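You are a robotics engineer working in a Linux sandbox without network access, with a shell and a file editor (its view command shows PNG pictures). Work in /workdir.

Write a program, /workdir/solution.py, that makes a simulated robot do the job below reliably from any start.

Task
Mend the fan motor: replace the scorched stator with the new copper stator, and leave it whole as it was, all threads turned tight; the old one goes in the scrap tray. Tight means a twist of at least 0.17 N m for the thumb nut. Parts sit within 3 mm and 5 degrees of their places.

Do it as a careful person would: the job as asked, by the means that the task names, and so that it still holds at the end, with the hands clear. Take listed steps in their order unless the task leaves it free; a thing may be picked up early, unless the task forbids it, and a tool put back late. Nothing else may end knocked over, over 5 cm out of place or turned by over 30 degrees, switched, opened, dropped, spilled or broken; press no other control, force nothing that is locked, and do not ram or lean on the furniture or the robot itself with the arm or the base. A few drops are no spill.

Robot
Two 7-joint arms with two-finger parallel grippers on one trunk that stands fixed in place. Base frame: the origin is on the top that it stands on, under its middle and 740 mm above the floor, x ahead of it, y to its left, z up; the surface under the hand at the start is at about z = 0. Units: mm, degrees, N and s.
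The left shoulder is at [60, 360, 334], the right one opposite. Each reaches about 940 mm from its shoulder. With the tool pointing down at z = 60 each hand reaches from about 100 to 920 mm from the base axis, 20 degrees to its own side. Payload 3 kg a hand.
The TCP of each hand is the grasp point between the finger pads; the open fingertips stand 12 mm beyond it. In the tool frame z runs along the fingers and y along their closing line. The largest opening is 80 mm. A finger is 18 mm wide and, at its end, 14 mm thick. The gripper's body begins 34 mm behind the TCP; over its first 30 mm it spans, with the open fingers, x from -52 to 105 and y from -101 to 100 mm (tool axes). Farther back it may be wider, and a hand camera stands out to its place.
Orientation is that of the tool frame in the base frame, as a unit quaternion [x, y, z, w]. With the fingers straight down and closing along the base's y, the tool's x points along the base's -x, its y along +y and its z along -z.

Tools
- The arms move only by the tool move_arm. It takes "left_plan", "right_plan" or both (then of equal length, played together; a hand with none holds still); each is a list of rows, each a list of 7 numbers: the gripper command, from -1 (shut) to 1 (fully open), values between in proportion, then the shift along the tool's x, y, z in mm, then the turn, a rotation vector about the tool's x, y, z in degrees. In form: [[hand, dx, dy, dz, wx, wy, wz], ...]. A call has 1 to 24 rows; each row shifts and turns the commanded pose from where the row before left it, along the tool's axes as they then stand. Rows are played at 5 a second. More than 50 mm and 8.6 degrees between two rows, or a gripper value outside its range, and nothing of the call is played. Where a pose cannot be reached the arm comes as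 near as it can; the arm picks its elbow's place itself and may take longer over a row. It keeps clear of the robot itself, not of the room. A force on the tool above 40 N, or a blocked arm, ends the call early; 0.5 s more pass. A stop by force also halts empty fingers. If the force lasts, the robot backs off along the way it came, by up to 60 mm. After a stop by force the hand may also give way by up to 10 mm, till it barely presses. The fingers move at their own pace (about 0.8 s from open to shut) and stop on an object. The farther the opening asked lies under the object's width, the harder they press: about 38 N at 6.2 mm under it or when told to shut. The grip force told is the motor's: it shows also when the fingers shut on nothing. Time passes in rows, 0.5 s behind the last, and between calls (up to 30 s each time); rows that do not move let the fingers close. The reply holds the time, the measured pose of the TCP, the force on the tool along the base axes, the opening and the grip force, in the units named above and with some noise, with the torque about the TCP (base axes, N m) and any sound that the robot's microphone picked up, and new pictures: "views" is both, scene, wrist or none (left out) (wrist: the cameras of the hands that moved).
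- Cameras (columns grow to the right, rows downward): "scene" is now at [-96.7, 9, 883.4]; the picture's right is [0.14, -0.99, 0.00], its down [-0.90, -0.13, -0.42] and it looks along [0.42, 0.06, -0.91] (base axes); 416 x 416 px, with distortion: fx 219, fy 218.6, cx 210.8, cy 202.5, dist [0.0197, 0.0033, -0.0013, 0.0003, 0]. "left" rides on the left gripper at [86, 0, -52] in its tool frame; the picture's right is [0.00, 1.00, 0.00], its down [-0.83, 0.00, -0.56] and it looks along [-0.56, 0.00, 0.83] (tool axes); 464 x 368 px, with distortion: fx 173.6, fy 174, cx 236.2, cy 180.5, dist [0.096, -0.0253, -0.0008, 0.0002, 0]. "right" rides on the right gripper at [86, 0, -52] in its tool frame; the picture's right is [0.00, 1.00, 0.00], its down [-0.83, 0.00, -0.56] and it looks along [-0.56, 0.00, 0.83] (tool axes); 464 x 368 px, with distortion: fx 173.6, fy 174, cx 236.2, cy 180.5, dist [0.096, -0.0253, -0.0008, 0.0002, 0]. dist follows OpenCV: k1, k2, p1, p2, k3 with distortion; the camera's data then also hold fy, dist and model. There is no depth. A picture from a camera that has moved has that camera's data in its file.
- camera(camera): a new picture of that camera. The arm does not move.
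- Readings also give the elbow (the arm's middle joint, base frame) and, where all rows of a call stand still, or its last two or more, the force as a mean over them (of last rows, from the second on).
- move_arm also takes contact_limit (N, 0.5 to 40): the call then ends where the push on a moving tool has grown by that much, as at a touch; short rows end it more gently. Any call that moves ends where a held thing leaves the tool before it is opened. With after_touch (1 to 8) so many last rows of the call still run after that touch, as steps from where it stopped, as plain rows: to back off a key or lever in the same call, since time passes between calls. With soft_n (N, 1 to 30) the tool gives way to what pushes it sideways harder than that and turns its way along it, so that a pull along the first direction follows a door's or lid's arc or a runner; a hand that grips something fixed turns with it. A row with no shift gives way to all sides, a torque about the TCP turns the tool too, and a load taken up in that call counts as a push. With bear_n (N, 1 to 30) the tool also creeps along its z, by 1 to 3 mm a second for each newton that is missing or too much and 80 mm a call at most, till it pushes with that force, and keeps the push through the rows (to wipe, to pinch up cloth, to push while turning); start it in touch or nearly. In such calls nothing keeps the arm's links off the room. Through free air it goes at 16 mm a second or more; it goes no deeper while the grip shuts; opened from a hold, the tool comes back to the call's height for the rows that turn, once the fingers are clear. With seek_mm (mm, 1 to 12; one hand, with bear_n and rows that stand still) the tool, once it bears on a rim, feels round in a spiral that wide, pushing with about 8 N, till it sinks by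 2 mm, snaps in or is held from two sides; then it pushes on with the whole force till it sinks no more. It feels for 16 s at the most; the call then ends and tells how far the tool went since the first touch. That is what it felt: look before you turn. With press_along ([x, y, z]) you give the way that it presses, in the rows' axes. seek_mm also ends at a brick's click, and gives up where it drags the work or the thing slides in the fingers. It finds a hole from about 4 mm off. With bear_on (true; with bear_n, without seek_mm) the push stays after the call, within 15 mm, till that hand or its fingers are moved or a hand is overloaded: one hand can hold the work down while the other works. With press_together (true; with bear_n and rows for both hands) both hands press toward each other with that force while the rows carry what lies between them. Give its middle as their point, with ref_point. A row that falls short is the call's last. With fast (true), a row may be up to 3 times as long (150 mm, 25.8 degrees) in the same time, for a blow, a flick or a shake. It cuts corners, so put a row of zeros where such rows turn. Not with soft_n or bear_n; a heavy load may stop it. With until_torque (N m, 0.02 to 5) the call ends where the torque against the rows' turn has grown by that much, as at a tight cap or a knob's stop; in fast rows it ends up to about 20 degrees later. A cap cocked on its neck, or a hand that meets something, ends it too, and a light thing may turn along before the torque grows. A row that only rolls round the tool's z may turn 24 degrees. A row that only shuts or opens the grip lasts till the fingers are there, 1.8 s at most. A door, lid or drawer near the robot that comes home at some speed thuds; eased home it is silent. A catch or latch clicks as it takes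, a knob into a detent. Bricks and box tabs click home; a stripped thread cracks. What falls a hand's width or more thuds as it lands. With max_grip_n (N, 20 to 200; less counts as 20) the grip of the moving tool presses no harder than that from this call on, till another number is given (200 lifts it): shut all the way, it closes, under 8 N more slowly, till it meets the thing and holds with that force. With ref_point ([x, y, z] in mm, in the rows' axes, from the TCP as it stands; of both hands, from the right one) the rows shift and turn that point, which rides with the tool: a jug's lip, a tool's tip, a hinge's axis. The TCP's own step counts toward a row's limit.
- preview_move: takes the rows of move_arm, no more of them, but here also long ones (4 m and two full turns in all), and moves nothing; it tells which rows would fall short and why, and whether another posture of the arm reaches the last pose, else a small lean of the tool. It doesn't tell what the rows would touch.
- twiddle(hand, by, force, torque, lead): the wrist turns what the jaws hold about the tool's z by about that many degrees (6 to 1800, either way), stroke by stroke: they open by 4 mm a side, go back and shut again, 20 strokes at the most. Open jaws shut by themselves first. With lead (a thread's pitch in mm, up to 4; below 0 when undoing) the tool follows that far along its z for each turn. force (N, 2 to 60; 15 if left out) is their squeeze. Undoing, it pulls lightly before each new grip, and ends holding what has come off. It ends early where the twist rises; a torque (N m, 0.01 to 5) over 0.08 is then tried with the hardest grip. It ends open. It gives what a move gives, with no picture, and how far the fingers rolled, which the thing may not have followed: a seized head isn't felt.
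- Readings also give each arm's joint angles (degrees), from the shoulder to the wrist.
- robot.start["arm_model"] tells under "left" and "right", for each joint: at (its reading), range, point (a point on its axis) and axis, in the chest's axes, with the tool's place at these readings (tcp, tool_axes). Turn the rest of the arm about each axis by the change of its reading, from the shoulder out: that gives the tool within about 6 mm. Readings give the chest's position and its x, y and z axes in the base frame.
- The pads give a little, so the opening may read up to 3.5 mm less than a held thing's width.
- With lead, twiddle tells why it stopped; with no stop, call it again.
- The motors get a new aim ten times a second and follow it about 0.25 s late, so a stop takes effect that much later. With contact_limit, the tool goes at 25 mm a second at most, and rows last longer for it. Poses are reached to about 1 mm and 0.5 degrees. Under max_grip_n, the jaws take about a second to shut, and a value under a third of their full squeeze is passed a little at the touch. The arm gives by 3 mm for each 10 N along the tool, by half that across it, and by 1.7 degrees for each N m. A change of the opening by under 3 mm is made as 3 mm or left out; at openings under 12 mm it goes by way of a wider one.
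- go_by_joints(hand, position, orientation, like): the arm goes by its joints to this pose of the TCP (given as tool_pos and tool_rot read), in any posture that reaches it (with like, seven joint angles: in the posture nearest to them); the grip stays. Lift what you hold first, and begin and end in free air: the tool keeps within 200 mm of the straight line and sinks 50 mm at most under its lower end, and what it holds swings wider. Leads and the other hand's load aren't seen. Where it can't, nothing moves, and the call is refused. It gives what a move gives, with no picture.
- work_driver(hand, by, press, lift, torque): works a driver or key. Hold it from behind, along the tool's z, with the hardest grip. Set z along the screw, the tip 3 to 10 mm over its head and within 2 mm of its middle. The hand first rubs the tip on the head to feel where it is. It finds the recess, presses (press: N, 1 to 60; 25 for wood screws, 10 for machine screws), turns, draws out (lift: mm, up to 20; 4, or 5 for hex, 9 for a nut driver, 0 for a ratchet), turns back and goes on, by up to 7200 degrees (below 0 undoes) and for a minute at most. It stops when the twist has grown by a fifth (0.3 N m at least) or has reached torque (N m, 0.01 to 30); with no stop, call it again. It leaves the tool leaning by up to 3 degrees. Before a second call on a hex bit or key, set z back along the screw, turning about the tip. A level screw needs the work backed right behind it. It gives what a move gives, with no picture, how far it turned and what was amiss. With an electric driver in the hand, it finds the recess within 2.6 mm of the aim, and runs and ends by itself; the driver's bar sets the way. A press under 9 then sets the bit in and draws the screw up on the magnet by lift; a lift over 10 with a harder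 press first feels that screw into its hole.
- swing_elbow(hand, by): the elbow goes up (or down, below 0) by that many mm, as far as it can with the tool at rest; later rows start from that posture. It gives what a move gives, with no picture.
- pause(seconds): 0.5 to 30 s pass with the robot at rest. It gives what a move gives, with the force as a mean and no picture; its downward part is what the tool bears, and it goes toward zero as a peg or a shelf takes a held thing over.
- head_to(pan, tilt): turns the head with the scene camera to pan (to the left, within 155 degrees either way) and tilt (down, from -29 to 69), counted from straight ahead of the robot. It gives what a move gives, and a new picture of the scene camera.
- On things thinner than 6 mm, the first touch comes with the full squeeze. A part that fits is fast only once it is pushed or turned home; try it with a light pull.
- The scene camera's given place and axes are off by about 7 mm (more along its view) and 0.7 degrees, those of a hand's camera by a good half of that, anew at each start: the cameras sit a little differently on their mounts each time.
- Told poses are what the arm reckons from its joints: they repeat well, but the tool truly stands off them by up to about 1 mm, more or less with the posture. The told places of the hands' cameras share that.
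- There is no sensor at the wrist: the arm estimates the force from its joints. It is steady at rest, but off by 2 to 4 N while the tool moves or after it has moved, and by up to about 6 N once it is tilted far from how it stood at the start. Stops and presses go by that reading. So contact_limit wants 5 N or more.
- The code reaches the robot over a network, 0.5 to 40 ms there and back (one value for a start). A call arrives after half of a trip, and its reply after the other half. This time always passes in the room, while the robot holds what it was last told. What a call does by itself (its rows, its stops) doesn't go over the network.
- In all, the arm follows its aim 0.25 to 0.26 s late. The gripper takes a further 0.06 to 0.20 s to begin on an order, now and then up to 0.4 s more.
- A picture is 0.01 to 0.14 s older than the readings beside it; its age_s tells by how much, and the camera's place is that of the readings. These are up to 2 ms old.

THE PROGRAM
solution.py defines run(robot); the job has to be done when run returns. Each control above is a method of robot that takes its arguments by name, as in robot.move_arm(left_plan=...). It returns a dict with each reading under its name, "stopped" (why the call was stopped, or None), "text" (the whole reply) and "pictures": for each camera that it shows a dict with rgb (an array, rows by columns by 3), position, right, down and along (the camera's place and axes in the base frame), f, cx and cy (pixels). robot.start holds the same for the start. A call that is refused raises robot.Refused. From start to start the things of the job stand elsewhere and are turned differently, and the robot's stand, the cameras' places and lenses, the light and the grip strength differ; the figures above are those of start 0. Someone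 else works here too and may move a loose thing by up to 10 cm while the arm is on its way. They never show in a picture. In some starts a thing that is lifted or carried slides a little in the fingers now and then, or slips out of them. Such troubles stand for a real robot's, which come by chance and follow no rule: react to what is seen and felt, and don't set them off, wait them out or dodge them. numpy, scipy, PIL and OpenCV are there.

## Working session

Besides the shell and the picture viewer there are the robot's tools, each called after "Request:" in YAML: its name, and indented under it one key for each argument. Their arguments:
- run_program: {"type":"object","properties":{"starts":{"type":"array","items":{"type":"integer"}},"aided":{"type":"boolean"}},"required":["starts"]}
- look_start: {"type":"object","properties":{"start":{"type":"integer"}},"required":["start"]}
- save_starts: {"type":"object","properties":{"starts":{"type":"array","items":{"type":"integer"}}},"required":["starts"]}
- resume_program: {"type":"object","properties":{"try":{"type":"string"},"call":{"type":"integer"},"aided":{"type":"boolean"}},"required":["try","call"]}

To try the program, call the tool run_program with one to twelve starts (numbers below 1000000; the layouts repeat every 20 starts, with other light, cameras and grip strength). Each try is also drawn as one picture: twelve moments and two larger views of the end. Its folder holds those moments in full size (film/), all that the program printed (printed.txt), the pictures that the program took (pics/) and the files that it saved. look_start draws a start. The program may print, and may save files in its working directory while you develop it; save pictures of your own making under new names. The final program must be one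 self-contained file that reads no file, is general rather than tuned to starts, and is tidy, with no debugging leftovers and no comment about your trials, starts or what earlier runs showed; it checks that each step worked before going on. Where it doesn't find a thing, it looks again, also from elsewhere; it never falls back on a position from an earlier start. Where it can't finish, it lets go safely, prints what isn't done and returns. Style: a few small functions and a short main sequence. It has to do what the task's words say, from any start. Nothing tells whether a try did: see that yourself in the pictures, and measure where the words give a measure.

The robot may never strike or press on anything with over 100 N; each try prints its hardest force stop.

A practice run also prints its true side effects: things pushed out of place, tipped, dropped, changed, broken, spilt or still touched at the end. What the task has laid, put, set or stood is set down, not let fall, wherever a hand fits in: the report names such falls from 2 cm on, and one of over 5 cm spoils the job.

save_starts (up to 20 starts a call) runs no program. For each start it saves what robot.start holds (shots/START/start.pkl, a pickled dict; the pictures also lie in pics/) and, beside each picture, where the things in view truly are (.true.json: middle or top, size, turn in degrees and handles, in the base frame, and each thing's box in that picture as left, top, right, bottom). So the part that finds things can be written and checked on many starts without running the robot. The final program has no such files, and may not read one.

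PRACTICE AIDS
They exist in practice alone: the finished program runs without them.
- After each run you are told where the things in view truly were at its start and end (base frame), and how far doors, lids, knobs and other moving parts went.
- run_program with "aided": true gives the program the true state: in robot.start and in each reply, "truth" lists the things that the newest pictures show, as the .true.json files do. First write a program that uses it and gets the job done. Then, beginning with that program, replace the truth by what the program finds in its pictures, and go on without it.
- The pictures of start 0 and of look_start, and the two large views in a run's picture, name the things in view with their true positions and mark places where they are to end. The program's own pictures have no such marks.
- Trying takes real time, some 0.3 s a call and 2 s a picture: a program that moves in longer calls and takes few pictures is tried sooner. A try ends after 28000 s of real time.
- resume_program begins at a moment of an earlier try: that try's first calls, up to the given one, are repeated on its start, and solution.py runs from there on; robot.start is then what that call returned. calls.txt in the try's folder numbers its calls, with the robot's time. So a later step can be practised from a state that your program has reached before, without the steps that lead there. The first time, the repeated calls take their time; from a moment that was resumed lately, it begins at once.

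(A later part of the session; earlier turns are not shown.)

```bash
cd /workdir && cat src/e_job.py
```

```text
# ------------------------------------------------------------------ taking and putting

HELD = (0.15, 0.15, 5, 0.1, 4, 0.1)  # how far a held part may slide in the fingers
TRIES = 8


def turns(period):
    return [frame(yaw=yaw) for yaw in range(0, 360, period or 15)]


def hover(bench, hand, stance, opening, least):
    """The stance above the given one at which the hand and its load are clear of all that stands below."""
    clear = least_height(bench.heights(12), hand.skin(opening, stance), stance)[0]
    return raised(stance, max(least, clear - stance[2]))


def approach(bench, hand, part, grips, opening, but):
    """Brings the open fingers round a part in one of the grips, following it if it has been moved."""
    for _ in range(TRIES):
        index, stance = choose(bench, hand, [part.pose @ grip for grip in grips], opening, but)
        hand.grip(opening)
        travel(bench, hand, hover(bench, hand, stance, opening, 50))
        if not look_at(bench, hand, part.root):
            continue
        stance = as_stance(part.pose @ grips[index], stance[3])
        hand.go(raised(stance, 35))
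        blocked = hand.feel(stance, step=4.0)
        if look_at(bench, hand, part.root) and not blocked:
            hand.go(as_stance(part.pose @ grips[index], stance[3]))
            return
        hand.feel(raised(hand.aim, 30), step=5.0)
    raise Setback(f"I cannot get at the {part.name}")


def seen_in_hand(view, hand, part):
    """A part's pose between the fingers, in the hand's frame, as a picture shows it, and how well that fits."""
    pose, fit = refine([view], part, search(view, part, part.pose, (0, 0, 14), 0), HELD, hand.pose)
    return inv(hand.pose) @ pose, fit


def shut_on(hand, part, grip):
    """Shuts the fingers, and makes sure that they have met the part."""
    opening, hand.hold = hand.jaws, grip
    hand.grip(0, max_grip_n=200)
    if abs(hand.opening - grip.width) > 3.5:
        hand.grip(opening)
        part.lose()
        raise Setback(f"the fingers did not close on the {part.name}")


def take_hold(hand, part):
    """Notes that the shut fingers hold a part, which they have squared up, and how it looks there."""
    local = inv(hand.hold.pose)
    local[::2, 3] = (inv(hand.pose) @ part.pose)[::2, 3]
    part.rest_on(hand, local)
    hand.seen = seen_in_hand(hand.view(), hand, part)[0]


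def check_hold(hand, part):
    """Takes account of it if a part has slid in the fingers."""
    view, points = hand.view(), skin(part.kind.shape)
    seen, fit = seen_in_hand(view, hand, part)
    if (fit > max(SEEN, view.fit(part, hand.pose @ hand.seen) + 0.1)
            and np.abs(apply(seen, points) - apply(hand.seen, points)).max() > 1.2):
        part.local, hand.seen = seen @ inv(hand.seen) @ part.local, seen


def usual_grips(bench, part):
    period = 180 if part.host is bench.motor and part.kind.period else part.kind.period
    return [turn @ part.kind.grip.pose for turn in turns(period)], min(part.kind.grip.width + 22.0, 80.0)


def take(bench, hand, part):
    approach(bench, employ(bench, hand), part, *usual_grips(bench, part), part.root)
    shut_on(hand, part, part.kind.grip)
    take_hold(hand, part)
    lift_out(bench, hand)


def lift_out(bench, hand):
    hand.go(hover(bench, hand, hand.aim, hand.opening, 10), step=8.0)


def line_up(bench, hand, part, host, seats):
    """Holds a part right above one of its seats on a host; returns that seat and the hand's stance there."""
    def stance_at(seat):
        return (host.pose if host else np.eye(4)) @ seat @ inv(part.local)

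    for _ in range(TRIES):
        index, stance = choose(bench, hand, [stance_at(seat) for seat in seats], hand.opening + 12, host)
        lookout = as_stance(frame(*stance) @ frame(35 * bool(host)), stance[3])
        if clearances(bench, hand, [raised(lookout, 40)], hand.opening, host)[0] < 8:
            lookout = stance
        lookout[2] = max(hover(bench, hand, place, hand.opening, 15)[2] for place in (lookout, stance))
        travel(bench, hand, lookout)
        if not host or look_at(bench, hand, host):
            check_hold(hand, part)
            stance = as_stance(stance_at(seats[index]), stance[3])
            hand.go(np.r_[stance[:2], hand.aim[2], stance[3:]], hover(bench, hand, stance, hand.opening, 15), step=12.0)
            return seats[index], stance
    raise Setback(f"I cannot bring the {part.name} to its place")


def lower(hand, stance, seek):
    """Lowers a held part till it stands, feeling for its hole if it stops short; tells whether it is down."""
    hand.feel(raised(stance, -5))
    if seek and hand.stance[2] > stance[2] + 1.8:
        hand.play([np.zeros(6)] * 4, hand.aim, bear_n=10, seek_mm=4)
        hand.feel(np.r_[hand.aim[:2], stance[2] - 5, hand.aim[3:]])
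    return hand.stance[2] < stance[2] + (1.8 if seek else 8)


def put(bench, hand, part, host, seats):
    for _ in range(2):
        seat, stance = line_up(bench, hand, part, host, seats)
        if lower(hand, stance, host in (bench.motor, bench.block)):
            break
        lift_out(bench, hand)
    else:
        raise Setback(f"the {part.name} does not go into its place")
    part.rest_on(host, seat)
    hand.grip(min(hand.hold.width + 12.0, 80.0))
    hand.go(hover(bench, hand, hand.aim, hand.opening, 45), step=15.0)
    if hand.hold is part.kind.grip:
        look_at(bench, hand, part.root)
    else:
        part.lose()


def best_rest(part, local, width):
    """The most upright pose in which a hand that holds a part like this can put it on the table, if any."""
    for tilt in sorted(range(-180, 181, 3), key=abs):
        pitch = wrap(tilt - np.degrees(np.arctan2(local[0, 2], local[2, 2])))
        if abs(pitch) < LEAN and np.abs(np.subtract(part.kind.tilts, abs(tilt))).min() <= part.kind.sway:
            rest = frame(pitch=pitch) @ local
            rest = part.grounded(frame(*-apply(rest, middle_of(part.kind.shape))) @ rest)
            gap = ground_gap(rest @ inv(local), width)
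            if gap >= -0.15 * part.kind.sway:
                return frame(z=max(-gap, 0)) @ rest
    return None


def set_aside(bench, hand, part, hands):
    rest = best_rest(part, part.local, hand.hold.width)
    if rest is None:
        raise Setback(f"I cannot put the {part.name} down as I hold it")
    place = free_spot(bench, part.radius + 40 * (hand.hold is not part.kind.grip), hands)
    put(bench, hand, part, None, [place @ turn @ rest for turn in turns(0)])


def fetch(bench, hand, part):
    """Gets a part into a hand, by way of the other hand and the table if it lies out of reach."""
    other = bench.other(hand)
    if part.host is not hand:
        if hand.ease(part.middle) < min(0, other.ease(part.middle)):
            take(bench, other, part)
            set_aside(bench, other, part, bench.hands)
        take(bench, hand, part)


def set_down(bench, hand):
    for part in list(hand.riders):
        if hand.hold is ROTOR.grip and not bench.block.riders:
            put(bench, hand, part, bench.block, [frame(z=2) @ turn for turn in turns(0)])
        else:
            set_aside(bench, hand, part, [hand])


# ------------------------------------------------------------------ when a part has fallen

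SHIFTS = ((0, 0), (0, 5), (0, 8), (-4, 5), (4, 5), (-4, 8), (4, 8), (-7, 8), (7, 8))  # from a pinch to the hand


def odd_grips(part):
    """All grips on a part as it lies: each with the hand's pose, and a cost for how upright it can then be put down."""
    points = apply(inv(part.pose), part.skin())
    for pinch, lean, shift in product(part.kind.pinches, range(0, 360, 5), SHIFTS):
        grip = Grip(pinch.pose @ frame(pitch=lean) @ frame(shift[0], 0, shift[1]), pinch.width)
        poses = [pose for pose in part.pose @ np.array(turns(part.kind.period)) @ grip.pose
                 if tilt_of(pose) < LEAN and abs(pose[2, 1]) < 0.65 and ground_gap(pose, grip.width + 14) > 1]
        hand = PALM + fingers(grip.width + 6) + fingers(grip.width + 14)
        if poses and not any(inside(prism, apply(inv(grip.pose), points), 2.0).any() for prism in hand):
            rest = best_rest(part, inv(grip.pose), grip.width)
            for pose in poses * (rest is not None):
                leaning = max(tilt_of(pose), tilt_of(rest @ grip.pose))
                yield grip, pose, tilt_of(rest) + 0.2 * leaning + 0.3 * norm(shift) + 30 * abs(pose[2, 1])


def turn_up(bench, part):
    """Picks a part up as it lies, and puts it down in a free place, upright or nearer to it."""
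    hand, options = employ(bench, bench.hand_for(part.middle)), sorted(odd_grips(part), key=lambda option: option[2])
    widths, choices = {grip.width for grip, _, _ in options}, []
    for width in widths:
        grips, poses, costs = zip(*(option for option in options if option[0].width == width))
        with suppress(Setback):
            index, stance = choose(bench, hand, poses, width + 14, part, np.array(costs))
            choices.append((costs[index], grips[index], stance))
    if not choices:
        part.lose()
        raise Setback(f"I cannot get at the {part.name}")
    _, grip, stance = min(choices, key=lambda choice: choice[0])
    before = as_stance(frame(*stance) @ frame(z=25), stance[3])
    hand.grip(grip.width + 14.0)
    travel(bench, hand, hover(bench, hand, before, hand.opening, 10))
    if hand.feel(before, step=4.0) or hand.feel(stance, step=3.0):
        hand.barred.append(stance)
        hand.feel(as_stance(hand.pose @ frame(z=25), stance[3]), step=4.0)
        part.lose()
        raise Setback(f"something is in the way at the {part.name}")
    hand.go(stance)
    shut_on(hand, part, grip)
    take_hold(hand, part)
    lift_out(bench, hand)
    set_aside(bench, hand, part, [hand])


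def astray(bench, part):
    """Whether a part lies neither in a seat nor upright on the table with room for the usual grip."""
    if part.host:
        return False
    hand, (grips, opening) = bench.hand_for(part.middle), usual_grips(bench, part)
    return (tilt_of(part.pose) > 5 or part.pose[2, 3] > 2.5
            or clearances(bench, hand, [as_stance(part.pose @ grip) for grip in grips], opening, part).max() < 4)


def check_pushed(bench, place):
    """Looks whether a fall has pushed the big things near it."""
    for thing in (bench.motor, bench.block, bench.tray):
        if norm((thing.middle - place)[:2]) < thing.radius + 100 and not thing.lost:
            before = thing.pose
            inspect(bench, employ(bench, bench.hand_for(thing.middle)), thing, place[2])
            change = as_stance(inv(before) @ thing.pose)
            if thing is not bench.motor and (norm(change[:2]) > 25 or abs(wrap(change[3], 90)) > 15):
                bench.pushed.setdefault(thing, before)


def recover(bench):
    """Sets down what the hands hold, finds what is lost, stands it up, and puts back what it has pushed away."""
    for hand in bench.hands:
        set_down(bench, hand)
    for thing in [thing for thing in bench.things if thing.lost][:1]:
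        check_pushed(bench, thing.middle)
    for _ in range(TRIES):
        for thing in bench.things:
            if thing.lost:
                find(bench, thing)
        fallen = [part for part in bench.parts if astray(bench, part)]
        if not fallen:
            break
        turn_up(bench, max(fallen, key=lambda part: part.middle[2]))
    else:
        raise Setback(f"the {fallen[0].name} does not stand up")
    for thing in [thing for thing in bench.pushed if not thing.riders]:
        hand, home = bench.hand_for(thing.middle), bench.pushed.pop(thing)
        take(bench, hand, thing)
        put(bench, hand, thing, None, [home @ turn for turn in turns(90)])


def persist(step, bench, *arguments):
    """Tries a step again after a setback."""
    for tries in range(TRIES):
        try:
            if tries:
                recover(bench)
            return step(bench, *arguments)
        except Setback as setback:
            if tries == TRIES - 1:
                raise
            print(f"Trying again: {setback}.")


# ------------------------------------------------------------------ the steps with the loose parts

def make_room(bench):
    """Moves the motor a little if it stands too near the robot's body for the hand to get at its parts."""
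    hand, motor = employ(bench, bench.hand), bench.motor

    def room(pose):
        stances = [as_stance(pose @ turn @ bench.old.local @ STATOR.grip.pose) for turn in turns(180)]
        return clearances(bench, hand, stances, 80.0, motor).max()

    if room(motor.pose) < 8:
        heights, base = bench.heights(10, motor), skin(BASE.shape)
        places = [frame(*40 * way[:3, 0]) @ spun(motor.pose, yaw) for way in turns(30) for yaw in (-20, 0, 20)]
        place = max(places, key=lambda pose: room(pose) + hand.ease(pose[:3, 3]) - heights[cells(apply(pose, base))].max())
        grips = [frame(yaw=yaw) @ BASE.grip.pose for yaw in range(0, 360, 15) if abs(wrap(yaw, 180)) < 65]
        approach(bench, hand, motor, grips, 42.0, motor)
        shut_on(hand, motor, BASE.grip)
        goal = as_stance(place @ inv(motor.pose) @ hand.pose, hand.aim[3])
        hand.go(raised(hand.aim, 8), raised(goal, 8), goal, step=3.0)
        motor.local = place
        hand.grip(42.0)
        hand.go(raised(hand.aim, 45), step=15.0)
        look_at(bench, hand, motor)


def stow(bench, part):
    fetch(bench, bench.hand, part)
    set_aside(bench, bench.hand, part, [bench.hand])


def fit(bench, part, host, height, period):
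    fetch(bench, bench.hand, part)
    put(bench, bench.hand, part, host, [frame(z=height) @ turn for turn in turns(period)])


def scrap(bench, part):
    hand = bench.hand_for(bench.tray.middle)
    fetch(bench, hand, part)
    put(bench, hand, part, bench.tray, [frame(z=4) @ turn for turn in turns(0)])


def fit_collar(bench):
    """Slides the collar on to the rotor's shaft, if it has come off."""
    if bench.collar.host is not bench.rotor:
        fit(bench, bench.collar, bench.motor, 85.0, 180)
    bench.collar.rest_on(bench.rotor, frame(z=59))


# ------------------------------------------------------------------ the thumb nuts

PITCH = 1.0
NUT_CLEAR = 34.0
RESISTS = 0.22  # N m; somewhat more than a tight nut has to hold
MOST_TURNING = 360 * ((NUT_FREE - NUT_SEAT) / PITCH + 3)


def stroke_range(bench, hand, nut_pose):
    """The lowest and highest yaw of the longest free roll of a hand on a nut."""
    place = (nut_pose @ NUT.grip.pose)[:3, 3]
    yaws = hand.easy_yaw(place) + np.arange(-ROLL + 5, ROLL - 4, 5)
    free = clearances(bench, hand, [np.r_[place, yaw, 0, 0] for yaw in yaws], NUT_CLEAR, bench.motor) >= 8
    runs = np.flatnonzero(np.diff(np.r_[0, free, 0])).reshape(-1, 2) - (0, 1)
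    if not len(runs) or np.ptp(runs, axis=1).max() < 6:
        raise Setback("there is no room to turn the nut")
    low, high = yaws[runs[np.ptp(runs, axis=1).argmax()]]
    spare = max(0, high - low - 235) / 2
    return low + spare, high - spare


def reach_nut(bench, nut, end):
    """Brings the open fingers round a nut on its stud, at one end of their stroke; returns both ends."""
    ends = stroke_range(bench, employ(bench, bench.hand), nut.pose)
    grip = frame(yaw=ends[end] - as_stance(nut.pose)[3]) @ NUT.grip.pose
    approach(bench, bench.hand, nut, [grip], NUT_CLEAR + 6, bench.motor)
    return ends


def turn_nut(hand, nut, yaw, **options):
    """Turns a gripped nut along its thread, towards a yaw of the hand."""
    before = hand.aim[3]
    hand.go(hand.aim + (0, 0, PITCH * (yaw - before) / 360, yaw - before, 0, 0), **options)
    height = np.clip(nut.local[2, 3] + PITCH * (hand.stance[3] - before) / 360, NUT_SEAT, NUT_FREE)
    nut.local = frame(*nut.local[:2, 3], height)


def stroke(hand, nut, start, end):
    """Grips a nut anew and turns it, though only a little way against resistance; returns how far."""
    aim, last_bit = np.r_[(nut.pose @ NUT.grip.pose)[:3, 3], start, 0, 0], 10 * np.sign(end - start)
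    hand.grip(NUT_CLEAR)
    hand.go(aim)
    shut_on(hand, nut, NUT.grip)
    pulled = hand.stance - aim
    turn_nut(hand, nut, end - last_bit, until_torque=RESISTS)
    turn_nut(hand, nut, hand.aim[3] + last_bit)
    # The nut draws the hand to where its stud truly is.
    nut.root.local = frame(*0.35 * (pulled + hand.stance - aim)[:2]) @ nut.root.local
    return abs(hand.stance[3] - start)


def unscrew(bench, nut):
    hand, turned = bench.hand, 0.0
    low, high = reach_nut(bench, nut, 0)
    while turned < MOST_TURNING:
        turned += max(stroke(hand, nut, low, high), 60)
        if nut.local[2, 3] >= NUT_FREE and not hand.go(raised(hand.aim, 5), step=1.5, contact_limit=TOUCH):
            nut.rest_on(None, hand.pose @ inv(NUT.grip.pose))
            take_hold(hand, nut)
            return lift_out(bench, hand)
    hand.grip(NUT_CLEAR)
    raise Setback("the thumb nut does not come off")


def take_off(bench, nut):
    if nut.host is bench.motor:
        unscrew(bench, nut)
    stow(bench, nut)


def start_thread(bench, nut, stud):
    hand, tip = bench.hand, frame(stud, 0, NUT_FREE)
    fetch(bench, hand, nut)
    low, high = stroke_range(bench, hand, bench.motor.pose @ tip)
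    stance = line_up(bench, hand, nut, bench.motor, [tip @ frame(yaw=high - as_stance(bench.motor.pose)[3])])[1]
    if not lower(hand, stance, False):
        lift_out(bench, hand)
        raise Setback("the thumb nut does not sit on its stud")
    nut.rest_on(bench.motor, tip)
    turn_nut(hand, nut, low, bear_n=4)
    hand.grip(NUT_CLEAR)
    hand.go(raised(hand.aim, 30), step=15.0)


def screw_on(bench, nut, stud):
    """Puts a nut on its stud and turns it till it has twice resisted hard, down on the bracket."""
    hand, turned, resisted = bench.hand, 0.0, 0
    if nut.host is not bench.motor:
        start_thread(bench, nut, stud)
    low, high = reach_nut(bench, nut, 1)
    while turned < MOST_TURNING and resisted < 2:
        turned += max(stroke(hand, nut, high, high - 18 if resisted else low), 60)
        loaded = hand.torque
        hand.grip(NUT_CLEAR)
        resisted = resisted + 1 if loaded - hand.torque > RESISTS else 0
    height = (inv(bench.motor.pose) @ hand.pose @ seen_in_hand(hand.view(), hand, nut)[0])[2, 3]
    hand.go(raised(hand.aim, 40), step=15.0)
    if height > NUT_SEAT + 3:
        unscrew(bench, nut)
        raise Setback("the thumb nut has not run down its thread")
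    if resisted < 2:
        raise Setback("the thumb nut does not get tight")


# ------------------------------------------------------------------ the job

def stand_down(bench, hand):
    """Sets down what a hand still holds, and parks it."""
    try:
        set_down(bench, hand)
        park(bench, hand)
    except Setback as setback:
        print(f"The {hand.side} hand stays where it is: {setback}.")


def run(robot):
    bench = Bench(robot)
    motor, nuts = bench.motor, bench.nuts
    steps = [("find the things", survey),
             ("make room at the motor", make_room),
             *(("take a thumb nut off", take_off, nut) for nut in nuts),
             ("take the bracket off", stow, bench.bracket),
             ("stand the rotor in its block", fit, bench.rotor, bench.block, 2.0, 0),
             ("scrap the scorched stator", scrap, bench.old),
             ("fit the new stator", fit, bench.new, motor, 27.0, 180),
             ("fit the rotor", fit, bench.rotor, motor, 18.0, 0),
             ("fit the collar", fit_collar),
             ("fit the bracket", fit, bench.bracket, motor, 58.8, 180),
             *(("screw a thumb nut on tight", screw_on, nut, stud) for nut, stud in zip(nuts, STUDS))]
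    for done, (text, step, *arguments) in enumerate(steps):
        try:
            persist(step, bench, *arguments)
        except Setback as setback:
            print(f"Giving up: {setback}. Not done: {'; '.join(step[0] for step in steps[done:])}.")
            break
    for hand in sorted(bench.hands, key=lambda hand: hand.aim[2]):
        stand_down(bench, hand)
```

```bash
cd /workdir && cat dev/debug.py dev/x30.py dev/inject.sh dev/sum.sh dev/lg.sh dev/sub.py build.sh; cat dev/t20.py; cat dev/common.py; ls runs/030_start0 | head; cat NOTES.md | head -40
```

```text
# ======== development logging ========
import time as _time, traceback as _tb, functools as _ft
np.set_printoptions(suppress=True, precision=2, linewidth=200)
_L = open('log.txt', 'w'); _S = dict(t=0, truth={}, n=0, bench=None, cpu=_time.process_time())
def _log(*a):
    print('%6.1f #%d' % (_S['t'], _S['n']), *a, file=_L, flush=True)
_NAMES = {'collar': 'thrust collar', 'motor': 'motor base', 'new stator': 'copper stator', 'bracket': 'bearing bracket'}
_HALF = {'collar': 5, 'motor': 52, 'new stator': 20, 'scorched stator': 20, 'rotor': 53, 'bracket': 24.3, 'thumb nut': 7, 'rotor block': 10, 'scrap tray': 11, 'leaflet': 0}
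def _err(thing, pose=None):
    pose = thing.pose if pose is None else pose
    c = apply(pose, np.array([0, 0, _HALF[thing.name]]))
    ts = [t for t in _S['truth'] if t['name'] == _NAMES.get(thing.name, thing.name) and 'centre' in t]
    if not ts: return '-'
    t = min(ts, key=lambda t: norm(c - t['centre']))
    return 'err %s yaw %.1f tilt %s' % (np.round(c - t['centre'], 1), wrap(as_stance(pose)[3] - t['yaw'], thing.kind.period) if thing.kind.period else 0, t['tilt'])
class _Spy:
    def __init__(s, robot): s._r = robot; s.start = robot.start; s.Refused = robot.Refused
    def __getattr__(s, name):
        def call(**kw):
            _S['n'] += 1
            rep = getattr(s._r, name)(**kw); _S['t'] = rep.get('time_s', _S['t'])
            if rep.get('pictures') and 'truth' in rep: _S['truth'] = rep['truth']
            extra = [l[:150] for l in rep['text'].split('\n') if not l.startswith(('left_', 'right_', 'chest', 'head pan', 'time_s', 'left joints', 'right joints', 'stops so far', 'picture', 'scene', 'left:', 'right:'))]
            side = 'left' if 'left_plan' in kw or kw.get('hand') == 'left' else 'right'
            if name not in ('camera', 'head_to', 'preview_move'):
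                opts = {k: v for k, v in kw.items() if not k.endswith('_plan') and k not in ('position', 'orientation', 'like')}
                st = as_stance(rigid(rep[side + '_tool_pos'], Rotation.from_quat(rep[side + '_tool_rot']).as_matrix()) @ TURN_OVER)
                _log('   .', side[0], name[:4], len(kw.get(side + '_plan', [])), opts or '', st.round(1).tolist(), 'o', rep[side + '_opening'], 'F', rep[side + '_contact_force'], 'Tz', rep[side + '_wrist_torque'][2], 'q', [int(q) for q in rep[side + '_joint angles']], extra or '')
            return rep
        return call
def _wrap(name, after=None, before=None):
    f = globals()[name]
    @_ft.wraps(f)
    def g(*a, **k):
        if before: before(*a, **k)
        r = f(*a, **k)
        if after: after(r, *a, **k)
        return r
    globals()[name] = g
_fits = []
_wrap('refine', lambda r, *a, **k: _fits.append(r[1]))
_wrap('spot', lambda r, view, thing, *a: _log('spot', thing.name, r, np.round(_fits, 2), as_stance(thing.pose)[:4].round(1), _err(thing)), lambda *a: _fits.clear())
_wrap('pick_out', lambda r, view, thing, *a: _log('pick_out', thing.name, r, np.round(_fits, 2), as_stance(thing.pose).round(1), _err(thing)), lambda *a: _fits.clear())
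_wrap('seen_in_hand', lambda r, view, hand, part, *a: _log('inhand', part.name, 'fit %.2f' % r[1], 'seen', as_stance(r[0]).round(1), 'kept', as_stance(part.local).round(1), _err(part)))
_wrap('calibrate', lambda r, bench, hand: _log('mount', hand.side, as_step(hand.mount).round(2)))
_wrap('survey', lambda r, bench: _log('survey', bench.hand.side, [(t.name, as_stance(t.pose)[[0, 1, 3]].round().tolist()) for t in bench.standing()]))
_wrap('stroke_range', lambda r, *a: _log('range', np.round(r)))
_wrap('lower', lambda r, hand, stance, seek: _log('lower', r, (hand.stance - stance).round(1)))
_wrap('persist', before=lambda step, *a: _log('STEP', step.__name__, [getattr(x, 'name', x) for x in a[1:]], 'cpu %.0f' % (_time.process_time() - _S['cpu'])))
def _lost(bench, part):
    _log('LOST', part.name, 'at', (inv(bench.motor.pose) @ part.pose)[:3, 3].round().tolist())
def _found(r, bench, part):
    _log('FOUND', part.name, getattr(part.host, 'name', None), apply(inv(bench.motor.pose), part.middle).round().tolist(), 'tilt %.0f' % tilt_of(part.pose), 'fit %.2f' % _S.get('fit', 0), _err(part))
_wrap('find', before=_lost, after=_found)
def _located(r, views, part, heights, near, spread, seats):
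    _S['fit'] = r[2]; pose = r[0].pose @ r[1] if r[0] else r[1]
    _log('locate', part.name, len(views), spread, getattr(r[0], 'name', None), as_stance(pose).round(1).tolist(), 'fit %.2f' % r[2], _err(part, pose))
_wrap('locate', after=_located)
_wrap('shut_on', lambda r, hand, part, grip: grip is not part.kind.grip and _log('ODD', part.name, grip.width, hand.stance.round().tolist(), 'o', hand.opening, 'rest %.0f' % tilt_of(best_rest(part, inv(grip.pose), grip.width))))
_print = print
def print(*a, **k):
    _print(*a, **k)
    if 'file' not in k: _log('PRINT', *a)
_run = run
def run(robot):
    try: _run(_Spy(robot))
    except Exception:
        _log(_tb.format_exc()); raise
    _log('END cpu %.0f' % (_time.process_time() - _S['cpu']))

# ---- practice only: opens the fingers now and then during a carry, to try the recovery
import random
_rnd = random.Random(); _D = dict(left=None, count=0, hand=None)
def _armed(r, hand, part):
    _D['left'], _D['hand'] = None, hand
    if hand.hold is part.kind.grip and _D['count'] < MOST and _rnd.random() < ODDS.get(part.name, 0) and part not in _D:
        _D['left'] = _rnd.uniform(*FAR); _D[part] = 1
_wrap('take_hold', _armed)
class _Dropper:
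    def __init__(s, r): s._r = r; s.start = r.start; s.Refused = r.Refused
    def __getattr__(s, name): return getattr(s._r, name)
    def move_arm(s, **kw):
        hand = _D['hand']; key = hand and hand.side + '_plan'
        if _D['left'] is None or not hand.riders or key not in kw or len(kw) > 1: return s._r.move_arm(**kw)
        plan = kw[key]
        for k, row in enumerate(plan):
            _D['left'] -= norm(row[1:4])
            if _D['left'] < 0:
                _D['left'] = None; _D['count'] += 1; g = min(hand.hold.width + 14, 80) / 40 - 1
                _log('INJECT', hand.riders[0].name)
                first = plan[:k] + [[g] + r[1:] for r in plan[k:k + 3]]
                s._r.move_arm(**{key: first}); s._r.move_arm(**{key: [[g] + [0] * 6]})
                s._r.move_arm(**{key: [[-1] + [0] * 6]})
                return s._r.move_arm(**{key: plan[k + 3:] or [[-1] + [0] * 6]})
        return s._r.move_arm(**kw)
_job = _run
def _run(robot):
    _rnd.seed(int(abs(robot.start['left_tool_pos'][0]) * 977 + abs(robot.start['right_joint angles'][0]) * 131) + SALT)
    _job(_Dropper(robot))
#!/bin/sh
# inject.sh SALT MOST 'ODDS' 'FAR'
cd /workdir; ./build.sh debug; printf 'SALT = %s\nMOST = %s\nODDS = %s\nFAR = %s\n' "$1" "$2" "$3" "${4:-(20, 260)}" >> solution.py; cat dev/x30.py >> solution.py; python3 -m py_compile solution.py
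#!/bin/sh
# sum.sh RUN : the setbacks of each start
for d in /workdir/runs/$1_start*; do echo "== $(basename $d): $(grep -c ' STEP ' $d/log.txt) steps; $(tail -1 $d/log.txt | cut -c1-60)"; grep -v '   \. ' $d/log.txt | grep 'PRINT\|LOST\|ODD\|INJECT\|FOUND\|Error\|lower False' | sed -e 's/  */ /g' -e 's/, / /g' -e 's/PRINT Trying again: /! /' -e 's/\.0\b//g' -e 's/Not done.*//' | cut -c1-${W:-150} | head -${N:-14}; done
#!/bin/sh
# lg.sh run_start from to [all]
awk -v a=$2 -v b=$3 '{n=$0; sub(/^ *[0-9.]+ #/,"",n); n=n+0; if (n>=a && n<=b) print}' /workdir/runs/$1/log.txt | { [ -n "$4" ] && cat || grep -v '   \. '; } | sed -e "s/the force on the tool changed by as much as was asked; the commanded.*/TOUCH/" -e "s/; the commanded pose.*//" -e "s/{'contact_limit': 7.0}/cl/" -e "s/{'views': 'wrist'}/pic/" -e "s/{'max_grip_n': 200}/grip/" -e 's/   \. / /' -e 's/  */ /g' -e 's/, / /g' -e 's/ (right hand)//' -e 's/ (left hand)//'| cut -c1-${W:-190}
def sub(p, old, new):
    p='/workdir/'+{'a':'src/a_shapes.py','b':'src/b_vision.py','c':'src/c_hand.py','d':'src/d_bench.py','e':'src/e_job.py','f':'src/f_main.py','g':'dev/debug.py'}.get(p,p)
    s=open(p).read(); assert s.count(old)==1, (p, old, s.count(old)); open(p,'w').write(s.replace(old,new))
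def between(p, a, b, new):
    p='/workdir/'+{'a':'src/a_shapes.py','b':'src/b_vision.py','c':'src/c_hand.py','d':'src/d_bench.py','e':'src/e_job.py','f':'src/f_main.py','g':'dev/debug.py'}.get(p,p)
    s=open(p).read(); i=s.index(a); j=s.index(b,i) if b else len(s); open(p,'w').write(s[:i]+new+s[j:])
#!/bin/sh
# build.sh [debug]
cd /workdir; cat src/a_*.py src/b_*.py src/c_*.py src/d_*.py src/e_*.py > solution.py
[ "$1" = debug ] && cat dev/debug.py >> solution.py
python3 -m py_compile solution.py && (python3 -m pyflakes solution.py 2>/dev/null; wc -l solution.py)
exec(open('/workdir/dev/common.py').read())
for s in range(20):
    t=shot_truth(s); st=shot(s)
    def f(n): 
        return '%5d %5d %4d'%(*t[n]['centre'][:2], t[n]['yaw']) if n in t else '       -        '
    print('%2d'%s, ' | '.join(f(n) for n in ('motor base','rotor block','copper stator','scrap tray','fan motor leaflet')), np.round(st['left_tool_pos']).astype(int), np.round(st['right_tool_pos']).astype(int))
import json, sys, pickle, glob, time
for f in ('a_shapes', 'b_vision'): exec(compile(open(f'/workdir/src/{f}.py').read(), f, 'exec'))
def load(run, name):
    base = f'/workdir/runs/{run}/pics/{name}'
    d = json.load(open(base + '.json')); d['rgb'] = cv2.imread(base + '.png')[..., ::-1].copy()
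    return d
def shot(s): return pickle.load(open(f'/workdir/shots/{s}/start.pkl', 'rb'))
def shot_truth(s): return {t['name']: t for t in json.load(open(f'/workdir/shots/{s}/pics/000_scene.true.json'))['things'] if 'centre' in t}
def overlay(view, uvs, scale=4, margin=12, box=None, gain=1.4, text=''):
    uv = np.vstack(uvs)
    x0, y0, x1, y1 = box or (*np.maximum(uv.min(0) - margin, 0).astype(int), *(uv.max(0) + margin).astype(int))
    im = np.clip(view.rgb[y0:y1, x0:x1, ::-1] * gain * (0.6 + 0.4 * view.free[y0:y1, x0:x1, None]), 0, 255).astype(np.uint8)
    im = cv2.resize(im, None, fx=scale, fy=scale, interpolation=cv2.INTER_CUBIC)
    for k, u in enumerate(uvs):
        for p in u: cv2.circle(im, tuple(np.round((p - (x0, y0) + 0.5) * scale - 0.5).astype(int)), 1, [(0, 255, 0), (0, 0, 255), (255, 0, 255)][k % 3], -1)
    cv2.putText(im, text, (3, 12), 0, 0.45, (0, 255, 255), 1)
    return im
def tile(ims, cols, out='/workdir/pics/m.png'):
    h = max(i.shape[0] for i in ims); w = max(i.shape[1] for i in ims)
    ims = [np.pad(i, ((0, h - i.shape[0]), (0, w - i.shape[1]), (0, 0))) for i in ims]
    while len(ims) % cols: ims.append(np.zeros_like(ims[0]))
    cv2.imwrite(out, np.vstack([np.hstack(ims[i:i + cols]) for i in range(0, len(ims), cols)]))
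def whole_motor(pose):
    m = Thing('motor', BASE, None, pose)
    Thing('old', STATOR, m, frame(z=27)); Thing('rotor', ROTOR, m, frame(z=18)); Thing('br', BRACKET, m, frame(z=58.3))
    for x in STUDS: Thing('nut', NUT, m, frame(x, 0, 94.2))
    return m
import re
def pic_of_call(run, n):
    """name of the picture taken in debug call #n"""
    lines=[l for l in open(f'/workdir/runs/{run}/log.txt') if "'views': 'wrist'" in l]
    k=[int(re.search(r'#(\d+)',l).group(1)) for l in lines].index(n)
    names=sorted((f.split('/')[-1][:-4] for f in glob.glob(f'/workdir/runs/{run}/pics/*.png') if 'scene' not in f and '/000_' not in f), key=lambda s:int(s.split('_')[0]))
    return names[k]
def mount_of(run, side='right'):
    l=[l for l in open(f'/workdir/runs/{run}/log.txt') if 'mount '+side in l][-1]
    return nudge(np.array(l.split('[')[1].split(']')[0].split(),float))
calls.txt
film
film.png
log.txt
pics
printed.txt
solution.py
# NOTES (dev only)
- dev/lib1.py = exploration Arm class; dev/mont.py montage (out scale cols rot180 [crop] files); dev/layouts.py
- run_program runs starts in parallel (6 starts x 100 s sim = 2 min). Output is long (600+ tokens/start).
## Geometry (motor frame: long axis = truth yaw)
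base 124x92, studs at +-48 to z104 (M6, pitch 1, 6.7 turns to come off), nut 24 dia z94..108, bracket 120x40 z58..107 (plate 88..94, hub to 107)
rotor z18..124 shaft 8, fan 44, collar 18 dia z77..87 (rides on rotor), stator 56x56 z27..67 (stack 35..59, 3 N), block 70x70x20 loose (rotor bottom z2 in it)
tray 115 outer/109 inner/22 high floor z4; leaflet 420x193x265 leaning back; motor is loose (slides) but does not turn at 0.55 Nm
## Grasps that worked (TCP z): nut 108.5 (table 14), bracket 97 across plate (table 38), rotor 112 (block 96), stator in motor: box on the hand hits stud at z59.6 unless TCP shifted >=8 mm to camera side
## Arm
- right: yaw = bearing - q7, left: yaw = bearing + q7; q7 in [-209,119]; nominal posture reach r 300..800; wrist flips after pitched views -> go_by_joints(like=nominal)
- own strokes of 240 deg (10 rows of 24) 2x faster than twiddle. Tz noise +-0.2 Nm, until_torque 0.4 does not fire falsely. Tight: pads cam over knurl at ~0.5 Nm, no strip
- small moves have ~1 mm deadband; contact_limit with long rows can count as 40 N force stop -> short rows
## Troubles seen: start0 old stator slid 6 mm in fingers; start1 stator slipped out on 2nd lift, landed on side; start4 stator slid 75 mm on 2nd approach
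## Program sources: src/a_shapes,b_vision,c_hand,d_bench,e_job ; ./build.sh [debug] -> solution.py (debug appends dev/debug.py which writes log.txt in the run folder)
```

```bash
cd /workdir && python3 dev/t20.py 2>&1 | head -30; wc -l runs/030_start*/log.txt
```

```text
 0   255   141 -132 |   360   270  -90 |   314   -30   19 |   290  -170  -90 |   558   180 -100 [542 427 282] [544 -20 333]
 1   325   -93  -94 |   310   270  -90 |   164    -1  153 |        -         |   562     2  -88 [555  71 317] [ 442 -365  300]
 2   329    26  -60 |   310   170  -90 |   203  -127  124 |        -         |   526   -65  -87 [535 168 302] [ 583 -373  288]
 3   328    31 -117 |   310   220  -90 |   190   109 -106 |        -         |   534    99  -91 [545 206 298] [ 578 -264  367]
 4   350    82 -113 |   360   270  -90 |   195    81  -16 |   187  -114  146 |   556   171  -87 [485 280 265] [ 532 -174  267]
 5   150    51  -80 |   360   270  -90 |   298   -19   18 |   290  -170  -90 |   579    51  -91 [624 285 301] [ 592 -166  319]
 6   321   120  -59 |   360   270  -90 |   328   -43  142 |        -         |   579   121  -90 [533 311 338] [564 -73 367]
 7   188   139 -115 |   360   170  -90 |   295   -67 -169 |        -         |   570   -41  -99 [471 479 298] [611  40 303]
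 8   180    77  -97 |   360   270  -90 |   393   -25  146 |   261   -87  -23 |   623    -6  -93 [417 362 370] [ 516 -144  357]
 9   326   -10  -86 |   310   220  -90 |   160   -42  -56 |   240  -220  -90 |   558    38  -93 [556 147 267] [ 493 -346  353]
10   166    67 -113 |   360   270  -90 |   324    26  -29 |   290  -170  -90 |   542   160 -100 [576 380 362] [ 618 -170  265]
11   310   105 -103 |   310   320  -90 |   184   -38   23 |        -         |   529   166  -93 [465 513 372] [531  -4 294]
12   357    27  -81 |   360   270  -90 |   137   230 -144 |   290  -170  -90 |   614   145  -92 [577 262 288] [ 525 -283  316]
13   247   115 -148 |   360   270  -90 |   142  -125 -147 |   296  -106  174 |   570    83  -78 [543 426 272] [555 -76 348]
14   154   110  -64 |   360   170  -90 |   295  -182   55 |        -         |   554    96  -89 [417 424 347] [539   3 269]
15   200    91 -140 |        -         |   416    62  101 |        -         |   582    53  -95 [492 438 354] [592 -29 345]
16   372    55  -39 |   360   270  -90 |   136   179  169 |        -         |   602   175  -85 [471 223 368] [ 488 -178  315]
17   317    25 -149 |   360   270  -90 |   161  -116  -32 |        -         |   588   162  -97 [554 245 369] [ 617 -309  285]
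18   229   136  -65 |   360   370  -90 |   417    77  -39 |        -         |   603   250  -95 [416 408 372] [585  -8 358]
19    47   167  -19 |   310   320  -90 |   144     1 -136 |        -         |   502   158  -88 [366 426 263] [582  76 323]
   168 runs/030_start0/log.txt
   704 runs/030_start10/log.txt
   958 runs/030_start11/log.txt
   699 runs/030_start12/log.txt
  1082 runs/030_start16/log.txt
   459 runs/030_start19/log.txt
   704 runs/030_start6/log.txt
  1129 runs/030_start8/log.txt
  5903 total
```

```bash
cd /workdir && N=30 W=130 dev/sum.sh 030 | head -150
```

```text
== 030_start0: 3 steps;  266.8 #121 END cpu 48
 82.6 #43 ! the new stator is not where it was.
 163.2 #82 LOST new stator at [103 139 0]
 201.5 #99 FOUND new stator None [87 158 18] tilt 0 fit 0.64 err [ 0.6 0.6 -1.4] yaw 0.4 tilt 0
 240.4 #105 ! the right hand fell short of [ 293. -224. 70. 180. 0. -0.].
 242.5 #107 ! the right hand fell short of [ 292. -224. 160. 180. 0. -0.].
 243.6 #108 ! the right hand fell short of [ 293. -224. 160. 180. 0. -0.].
 244.8 #109 ! the right hand fell short of [ 293. -224. 160. 180. 0. -0.].
 245.9 #110 ! the right hand fell short of [ 293. -224. 160. 180. 0. -0.].
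 247 #111 ! the right hand fell short of [ 293. -224. 160. 180. 0. -0.].
 248.1 #112 ! the right hand fell short of [ 293. -224. 160. 180. 0. -0.].
 249.3 #113 ! the right hand fell short of [ 293. -224. 160. 180. 0. -0.].
 250.4 #114 PRINT Giving up: the right hand fell short of [ 293. -224. 160. 180. 0. -0.]. 
== 030_start10: 6 steps; 1378.1 #585 END cpu 441
 189 #109 ! the thumb nut slipped out of the fingers.
 202.5 #116 LOST thumb nut at [-47 -0 117]
 221.5 #129 FOUND thumb nut motor [-48 -0 108] tilt 0 fit 0.67 err [1.2 0.4 1.1] yaw 0 tilt 0
 429.4 #250 INJECT bracket
 439.8 #256 ! the bracket slipped out of the fingers.
 445.4 #259 LOST bracket at [96 300 20]
 502.7 #284 FOUND bracket None [39 117 24] tilt 0 fit 0.64 err [ 0.7 0.4 -0.8] yaw -0 tilt 0
 502.7 #284 ! I cannot get at the thumb nut.
 545.8 #290 LOST thumb nut at [54 144 0]
 564 #302 FOUND thumb nut None [54 144 6] tilt 0 fit 0.80 err [ 0.6 1. -1.2] yaw 0 tilt 0
 601.3 #309 ODD bracket 26 [261 -15 54 160 -0 0] o 25.5 rest 0
 617.9 #319 LOST bracket at [109 397 -0]
 640.8 #332 FOUND bracket None [108 397 24] tilt 0 fit 0.73 err [ 1. 0.6 -0.3] yaw -0.4 tilt 0
 714 #365 INJECT rotor
 723.8 #371 ! the rotor slipped out of the fingers.
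 727.2 #374 LOST rotor at [-283 101 30]
 771.7 #392 ! the right hand fell short of [414. 392. 150. 16. 0. 0.].
 778.6 #395 LOST rotor at [-184 244 10]
 876.7 #433 ! the right hand fell short of [498. 328. 150. -14. 0. 0.].
 885.8 #437 LOST rotor at [-36 165 1]
 946.6 #462 FOUND rotor None [-69 83 21] tilt 89 fit 0.36 err [ 1.4 1. -0.9] yaw 0 tilt 90
 946.6 #462 LOST collar at [-284 100 90]
1056.6 #493 ! the right hand fell short of [297. 416. 150. 28. 0. 0.].
1072 #500 LOST collar at [-90 112 22]
1134.8 #526 FOUND collar None [-36 292 58] tilt 128 fit 0.61 err [ 144.3 -118.7 36.6] yaw 0 tilt 90
1134.8 #526 ! I cannot get at the collar.
1134.8 #526 LOST collar at [-36 288 61]
1230.2 #555 FOUND collar None [-106 277 58] tilt 122 fit 0.68 err [157.5 -49.1 37.3] yaw 0 tilt 90
1230.2 #555 ! I cannot get at the collar.
1230.2 #555 LOST collar at [-104 273 61]
== 030_start11: 9 steps; 1644.7 #789 END cpu 451
 320.3 #218 ! I cannot get at the thumb nut.
 537.5 #372 INJECT scorched stator
 546.1 #378 ! the scorched stator slipped out of the fingers.
 562.4 #388 LOST scorched stator at [-17 -158 33]
 620.8 #413 FOUND scorched stator None [-14 -66 28] tilt 40 fit 0.58 err [ 1.2 0.5 -1.1] yaw 7.2 tilt 39
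 661.7 #421 ODD scorched stator 56 [240 135 42 6 -9 -9] o 55.9 rest 0
 682.1 #433 LOST scorched stator at [353 280 -0]
 705.5 #448 FOUND scorched stator None [353 281 18] tilt 0 fit 0.84 err [ 0.3 0.8 -1.3] yaw -0.1 tilt 0
 758.5 #462 ! the right hand was stopped: stopped in row 17 (right hand): the held thing left the tool; the commanded pose is now 
 816.2 #489 ! the right hand fell short of [130. 194. 59. 84. -0. 0.].
 934.7 #564 INJECT rotor
 943.1 #570 ! the rotor slipped out of the fingers.
 949.9 #573 LOST rotor at [-35 -0 116]
1017 #605 FOUND rotor None [-71 -113 20] tilt 78 fit 0.40 err [-0.2 -0.1 -1.5] yaw 0 tilt 79
1017 #605 LOST collar at [-35 0 175]
1109 #634 FOUND collar None [15 161 58] tilt 121 fit 0.59 err [ 253.3 -138.4 35.6] yaw 0 tilt 79
1109 #634 ! I cannot get at the collar.
1145.5 #640 LOST collar at [15 157 61]
1209.3 #669 FOUND collar None [82 174 58] tilt 121 fit 0.56 err [ 249.8 -207.5 35.4] yaw 0 tilt 79
1209.3 #669 ! I cannot get at the collar.
1209.3 #669 LOST collar at [83 169 61]
1263.4 #682 FOUND collar None [83 173 59] tilt 127 fit 0.50 err [ 248.6 -207.8 36.2] yaw 0 tilt 79
1263.4 #682 ! I cannot get at the collar.
1263.4 #682 LOST collar at [83 168 62]
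1395.7 #724 FOUND collar None [82 174 58] tilt 121 fit 0.54 err [ 249.9 -207.4 35.2] yaw 0 tilt 79
1395.7 #724 ! I cannot get at the collar.
1395.7 #724 LOST collar at [83 169 60]
1485.7 #750 FOUND collar None [14 161 58] tilt 122 fit 0.63 err [ 253.1 -138.6 35.1] yaw 0 tilt 79
1485.7 #750 ! I cannot get at the collar.
1523.5 #756 LOST collar at [15 157 60]
== 030_start12: 8 steps; 1138.0 #571 END cpu 292
 190.4 #107 INJECT thumb nut
 200.5 #113 ! the thumb nut slipped out of the fingers.
 211.7 #119 LOST thumb nut at [-20 -148 14]
 264.2 #143 FOUND thumb nut None [-96 -146 5] tilt 0 fit 0.88 err [-0.4 2. -1.3] yaw 0 tilt 0
 455.7 #261 INJECT bracket
 464.6 #267 ! the bracket slipped out of the fingers.
 470.4 #270 LOST bracket at [181 70 15]
 531 #298 FOUND bracket None [133 133 24] tilt 180 fit 0.54 err [-0.1 1.1 -0.5] yaw 0.1 tilt 180
 571.3 #306 ODD bracket 8 [479 -90 38 92 -35 0] o 8.1 rest 87
 593.4 #318 LOST bracket at [257 120 19]
 617 #333 FOUND bracket None [241 102 19] tilt 90 fit 0.51 err [ 0.4 1.9 -0.3] yaw 0.3 tilt 90
 656.3 #341 ODD bracket 8 [489 -225 20 150 5 0] o 8.1 rest 84
 667.4 #351 LOST bracket at [257 120 16]
 688.5 #363 FOUND bracket None [241 102 19] tilt 90 fit 0.51 err [ 0.7 2.1 -0.3] yaw 0.5 tilt 90
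 728.6 #370 ODD bracket 8 [489 -226 19 151 5 0] o 8.1 rest 84
 739.8 #380 LOST bracket at [257 120 16]
 760.9 #392 FOUND bracket None [241 103 20] tilt 90 fit 0.50 err [ 0.2 1.9 -0. ] yaw -0.1 tilt 90
 801.2 #399 ODD bracket 8 [489 -225 20 150 5 0] o 8.1 rest 84
 812.1 #409 LOST bracket at [257 120 16]
 833.2 #421 FOUND bracket None [241 102 20] tilt 90 fit 0.52 err [0.5 1.3 0.1] yaw 0.3 tilt 90
 873.1 #428 ODD bracket 8 [489 -226 20 150 5 -0] o 8.1 rest 84
 884.3 #438 LOST bracket at [257 120 16]
 905.4 #450 FOUND bracket None [242 103 19] tilt 90 fit 0.50 err [ 0.4 1.9 -0.1] yaw 0.1 tilt 90
 945 #458 ODD bracket 26 [469 -181 21 150 40 -0] o 25.5 rest 6
 959 #469 LOST bracket at [244 103 1]
 983.2 #484 FOUND bracket None [241 101 24] tilt 0 fit 0.81 err [ 0.9 1. -0.1] yaw -0.2 tilt 0
1109.6 #550 ! the right hand fell short of [143. 224. 77. 127. -0. 0.].
1111.3 #552 ! the right hand fell short of [143. 224. 77. 127. -0. 0.].
1113.1 #554 ! the right hand fell short of [143. 224. 77. 127. -0. 0.].
1114.9 #556 ! the right hand fell short of [143. 224. 77. 127. -0. 0.].
== 030_start16: 9 steps; 2005.2 #897 END cpu 620
 354.8 #213 INJECT bracket
 364.3 #219 ! the bracket slipped out of the fingers.
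 364.3 #219 LOST bracket at [209 -71 14]
 423.2 #244 FOUND bracket None [101 -153 20] tilt 90 fit 0.49 err [-0.8 -0.8 0. ] yaw 0.4 tilt 90
 463.8 #254 ODD bracket 8 [326 -149 28 111 5 -0] o 8.1 rest 84
 477.4 #264 LOST bracket at [288 -130 17]
 503.1 #279 FOUND bracket None [268 -116 20] tilt 90 fit 0.56 err [-0.4 -0.3 0. ] yaw 0.3 tilt 90
 543.9 #287 ODD bracket 8 [475 -228 20 105 5 -0] o 8.1 rest 84
 554.8 #297 LOST bracket at [288 -130 17]
 581.4 #313 FOUND bracket None [269 -116 20] tilt 90 fit 0.54 err [ 0.1 -0.7 0.1] yaw -0 tilt 90
 620.8 #320 ODD bracket 8 [475 -228 20 105 5 -0] o 8.1 rest 84
 631.8 #330 LOST bracket at [288 -130 17]
 658.6 #346 FOUND bracket None [268 -115 20] tilt 90 fit 0.54 err [ 0.2 -0.6 -0.1] yaw 0 tilt 90
 697.8 #353 ODD bracket 8 [475 -227 20 105 5 -0] o 8.1 rest 84
 708.9 #363 LOST bracket at [288 -130 17]
 732.3 #376 FOUND bracket None [268 -115 20] tilt 90 fit 0.54 err [-0. -0.5 -0.3] yaw -0.2 tilt 90
 776.7 #386 ODD bracket 8 [474 -228 20 105 5 -0] o 8.1 rest 84
 787.5 #396 LOST bracket at [288 -130 17]
 814.2 #412 FOUND bracket None [269 -117 20] tilt 90 fit 0.53 err [-0.6 -0.8 -0.3] yaw 0.2 tilt 90
 855 #420 ODD bracket 26 [492 -180 23 105 40 0] o 25.5 rest 6
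 868.4 #431 LOST bracket at [271 -117 1]
 891.3 #444 FOUND bracket None [268 -116 25] tilt 0 fit 0.76 err [-0.6 -0.6 0.1] yaw -0.4 tilt 0
1030.7 #522 INJECT new stator
1040.8 #528 ! the new stator slipped out of the fingers.
1060.9 #541 LOST new stator at [-37 1 115]
1120.1 #569 FOUND new stator None [-114 87 19] tilt 0 fit 0.55 err [-0.8 -1.6 -0.8] yaw 0.1 tilt 180
1160.9 #577 ODD new stator 56 [340 192 19 68 0 0] o 56 rest 0
1182.6 #588 LOST new stator at [283 -202 -0]
1208.1 #603 FOUND new stator None [283 -201 19] tilt 0 fit 0.57 err [-0.8 -0.6 -0.8] yaw -0.4 tilt 180
1285.9 #637 INJECT rotor
== 030_start19: 3 steps;  703.7 #412 END cpu 141
 109.6 #53 ! the right hand fell short of [ 67. 132. 108. 121. 0. -0.].
 114.7 #55 ! the right hand fell short of [ 59. 141. 150. 121. -1. -0.].
 304 #217 INJECT thumb nut
 312.9 #223 ! the thumb nut slipped out of the fingers.
 328.7 #230 LOST thumb nut at [152 -93 15]
 564.3 #326 FOUND thumb nut None [-25 -10 101] tilt 1 fit 0.57 err [ 0.1 -0.9 -1.7] yaw 0 tilt 0
 564.3 #338 ! I cannot get at the thumb nut.
 597.6 #341 LOST thumb nut at [-25 -9 93]
 608 #347 ! the right hand fell short of [159. 178. 150. 10. 0. 0.].
 617.2 #353 LOST thumb nut at [-25 -9 93]
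 625.9 #359 ! the right hand fell short of [184. 196. 150. 70. 0. 0.].
 633.4 #365 LOST thumb nut at [-26 -9 93]
```

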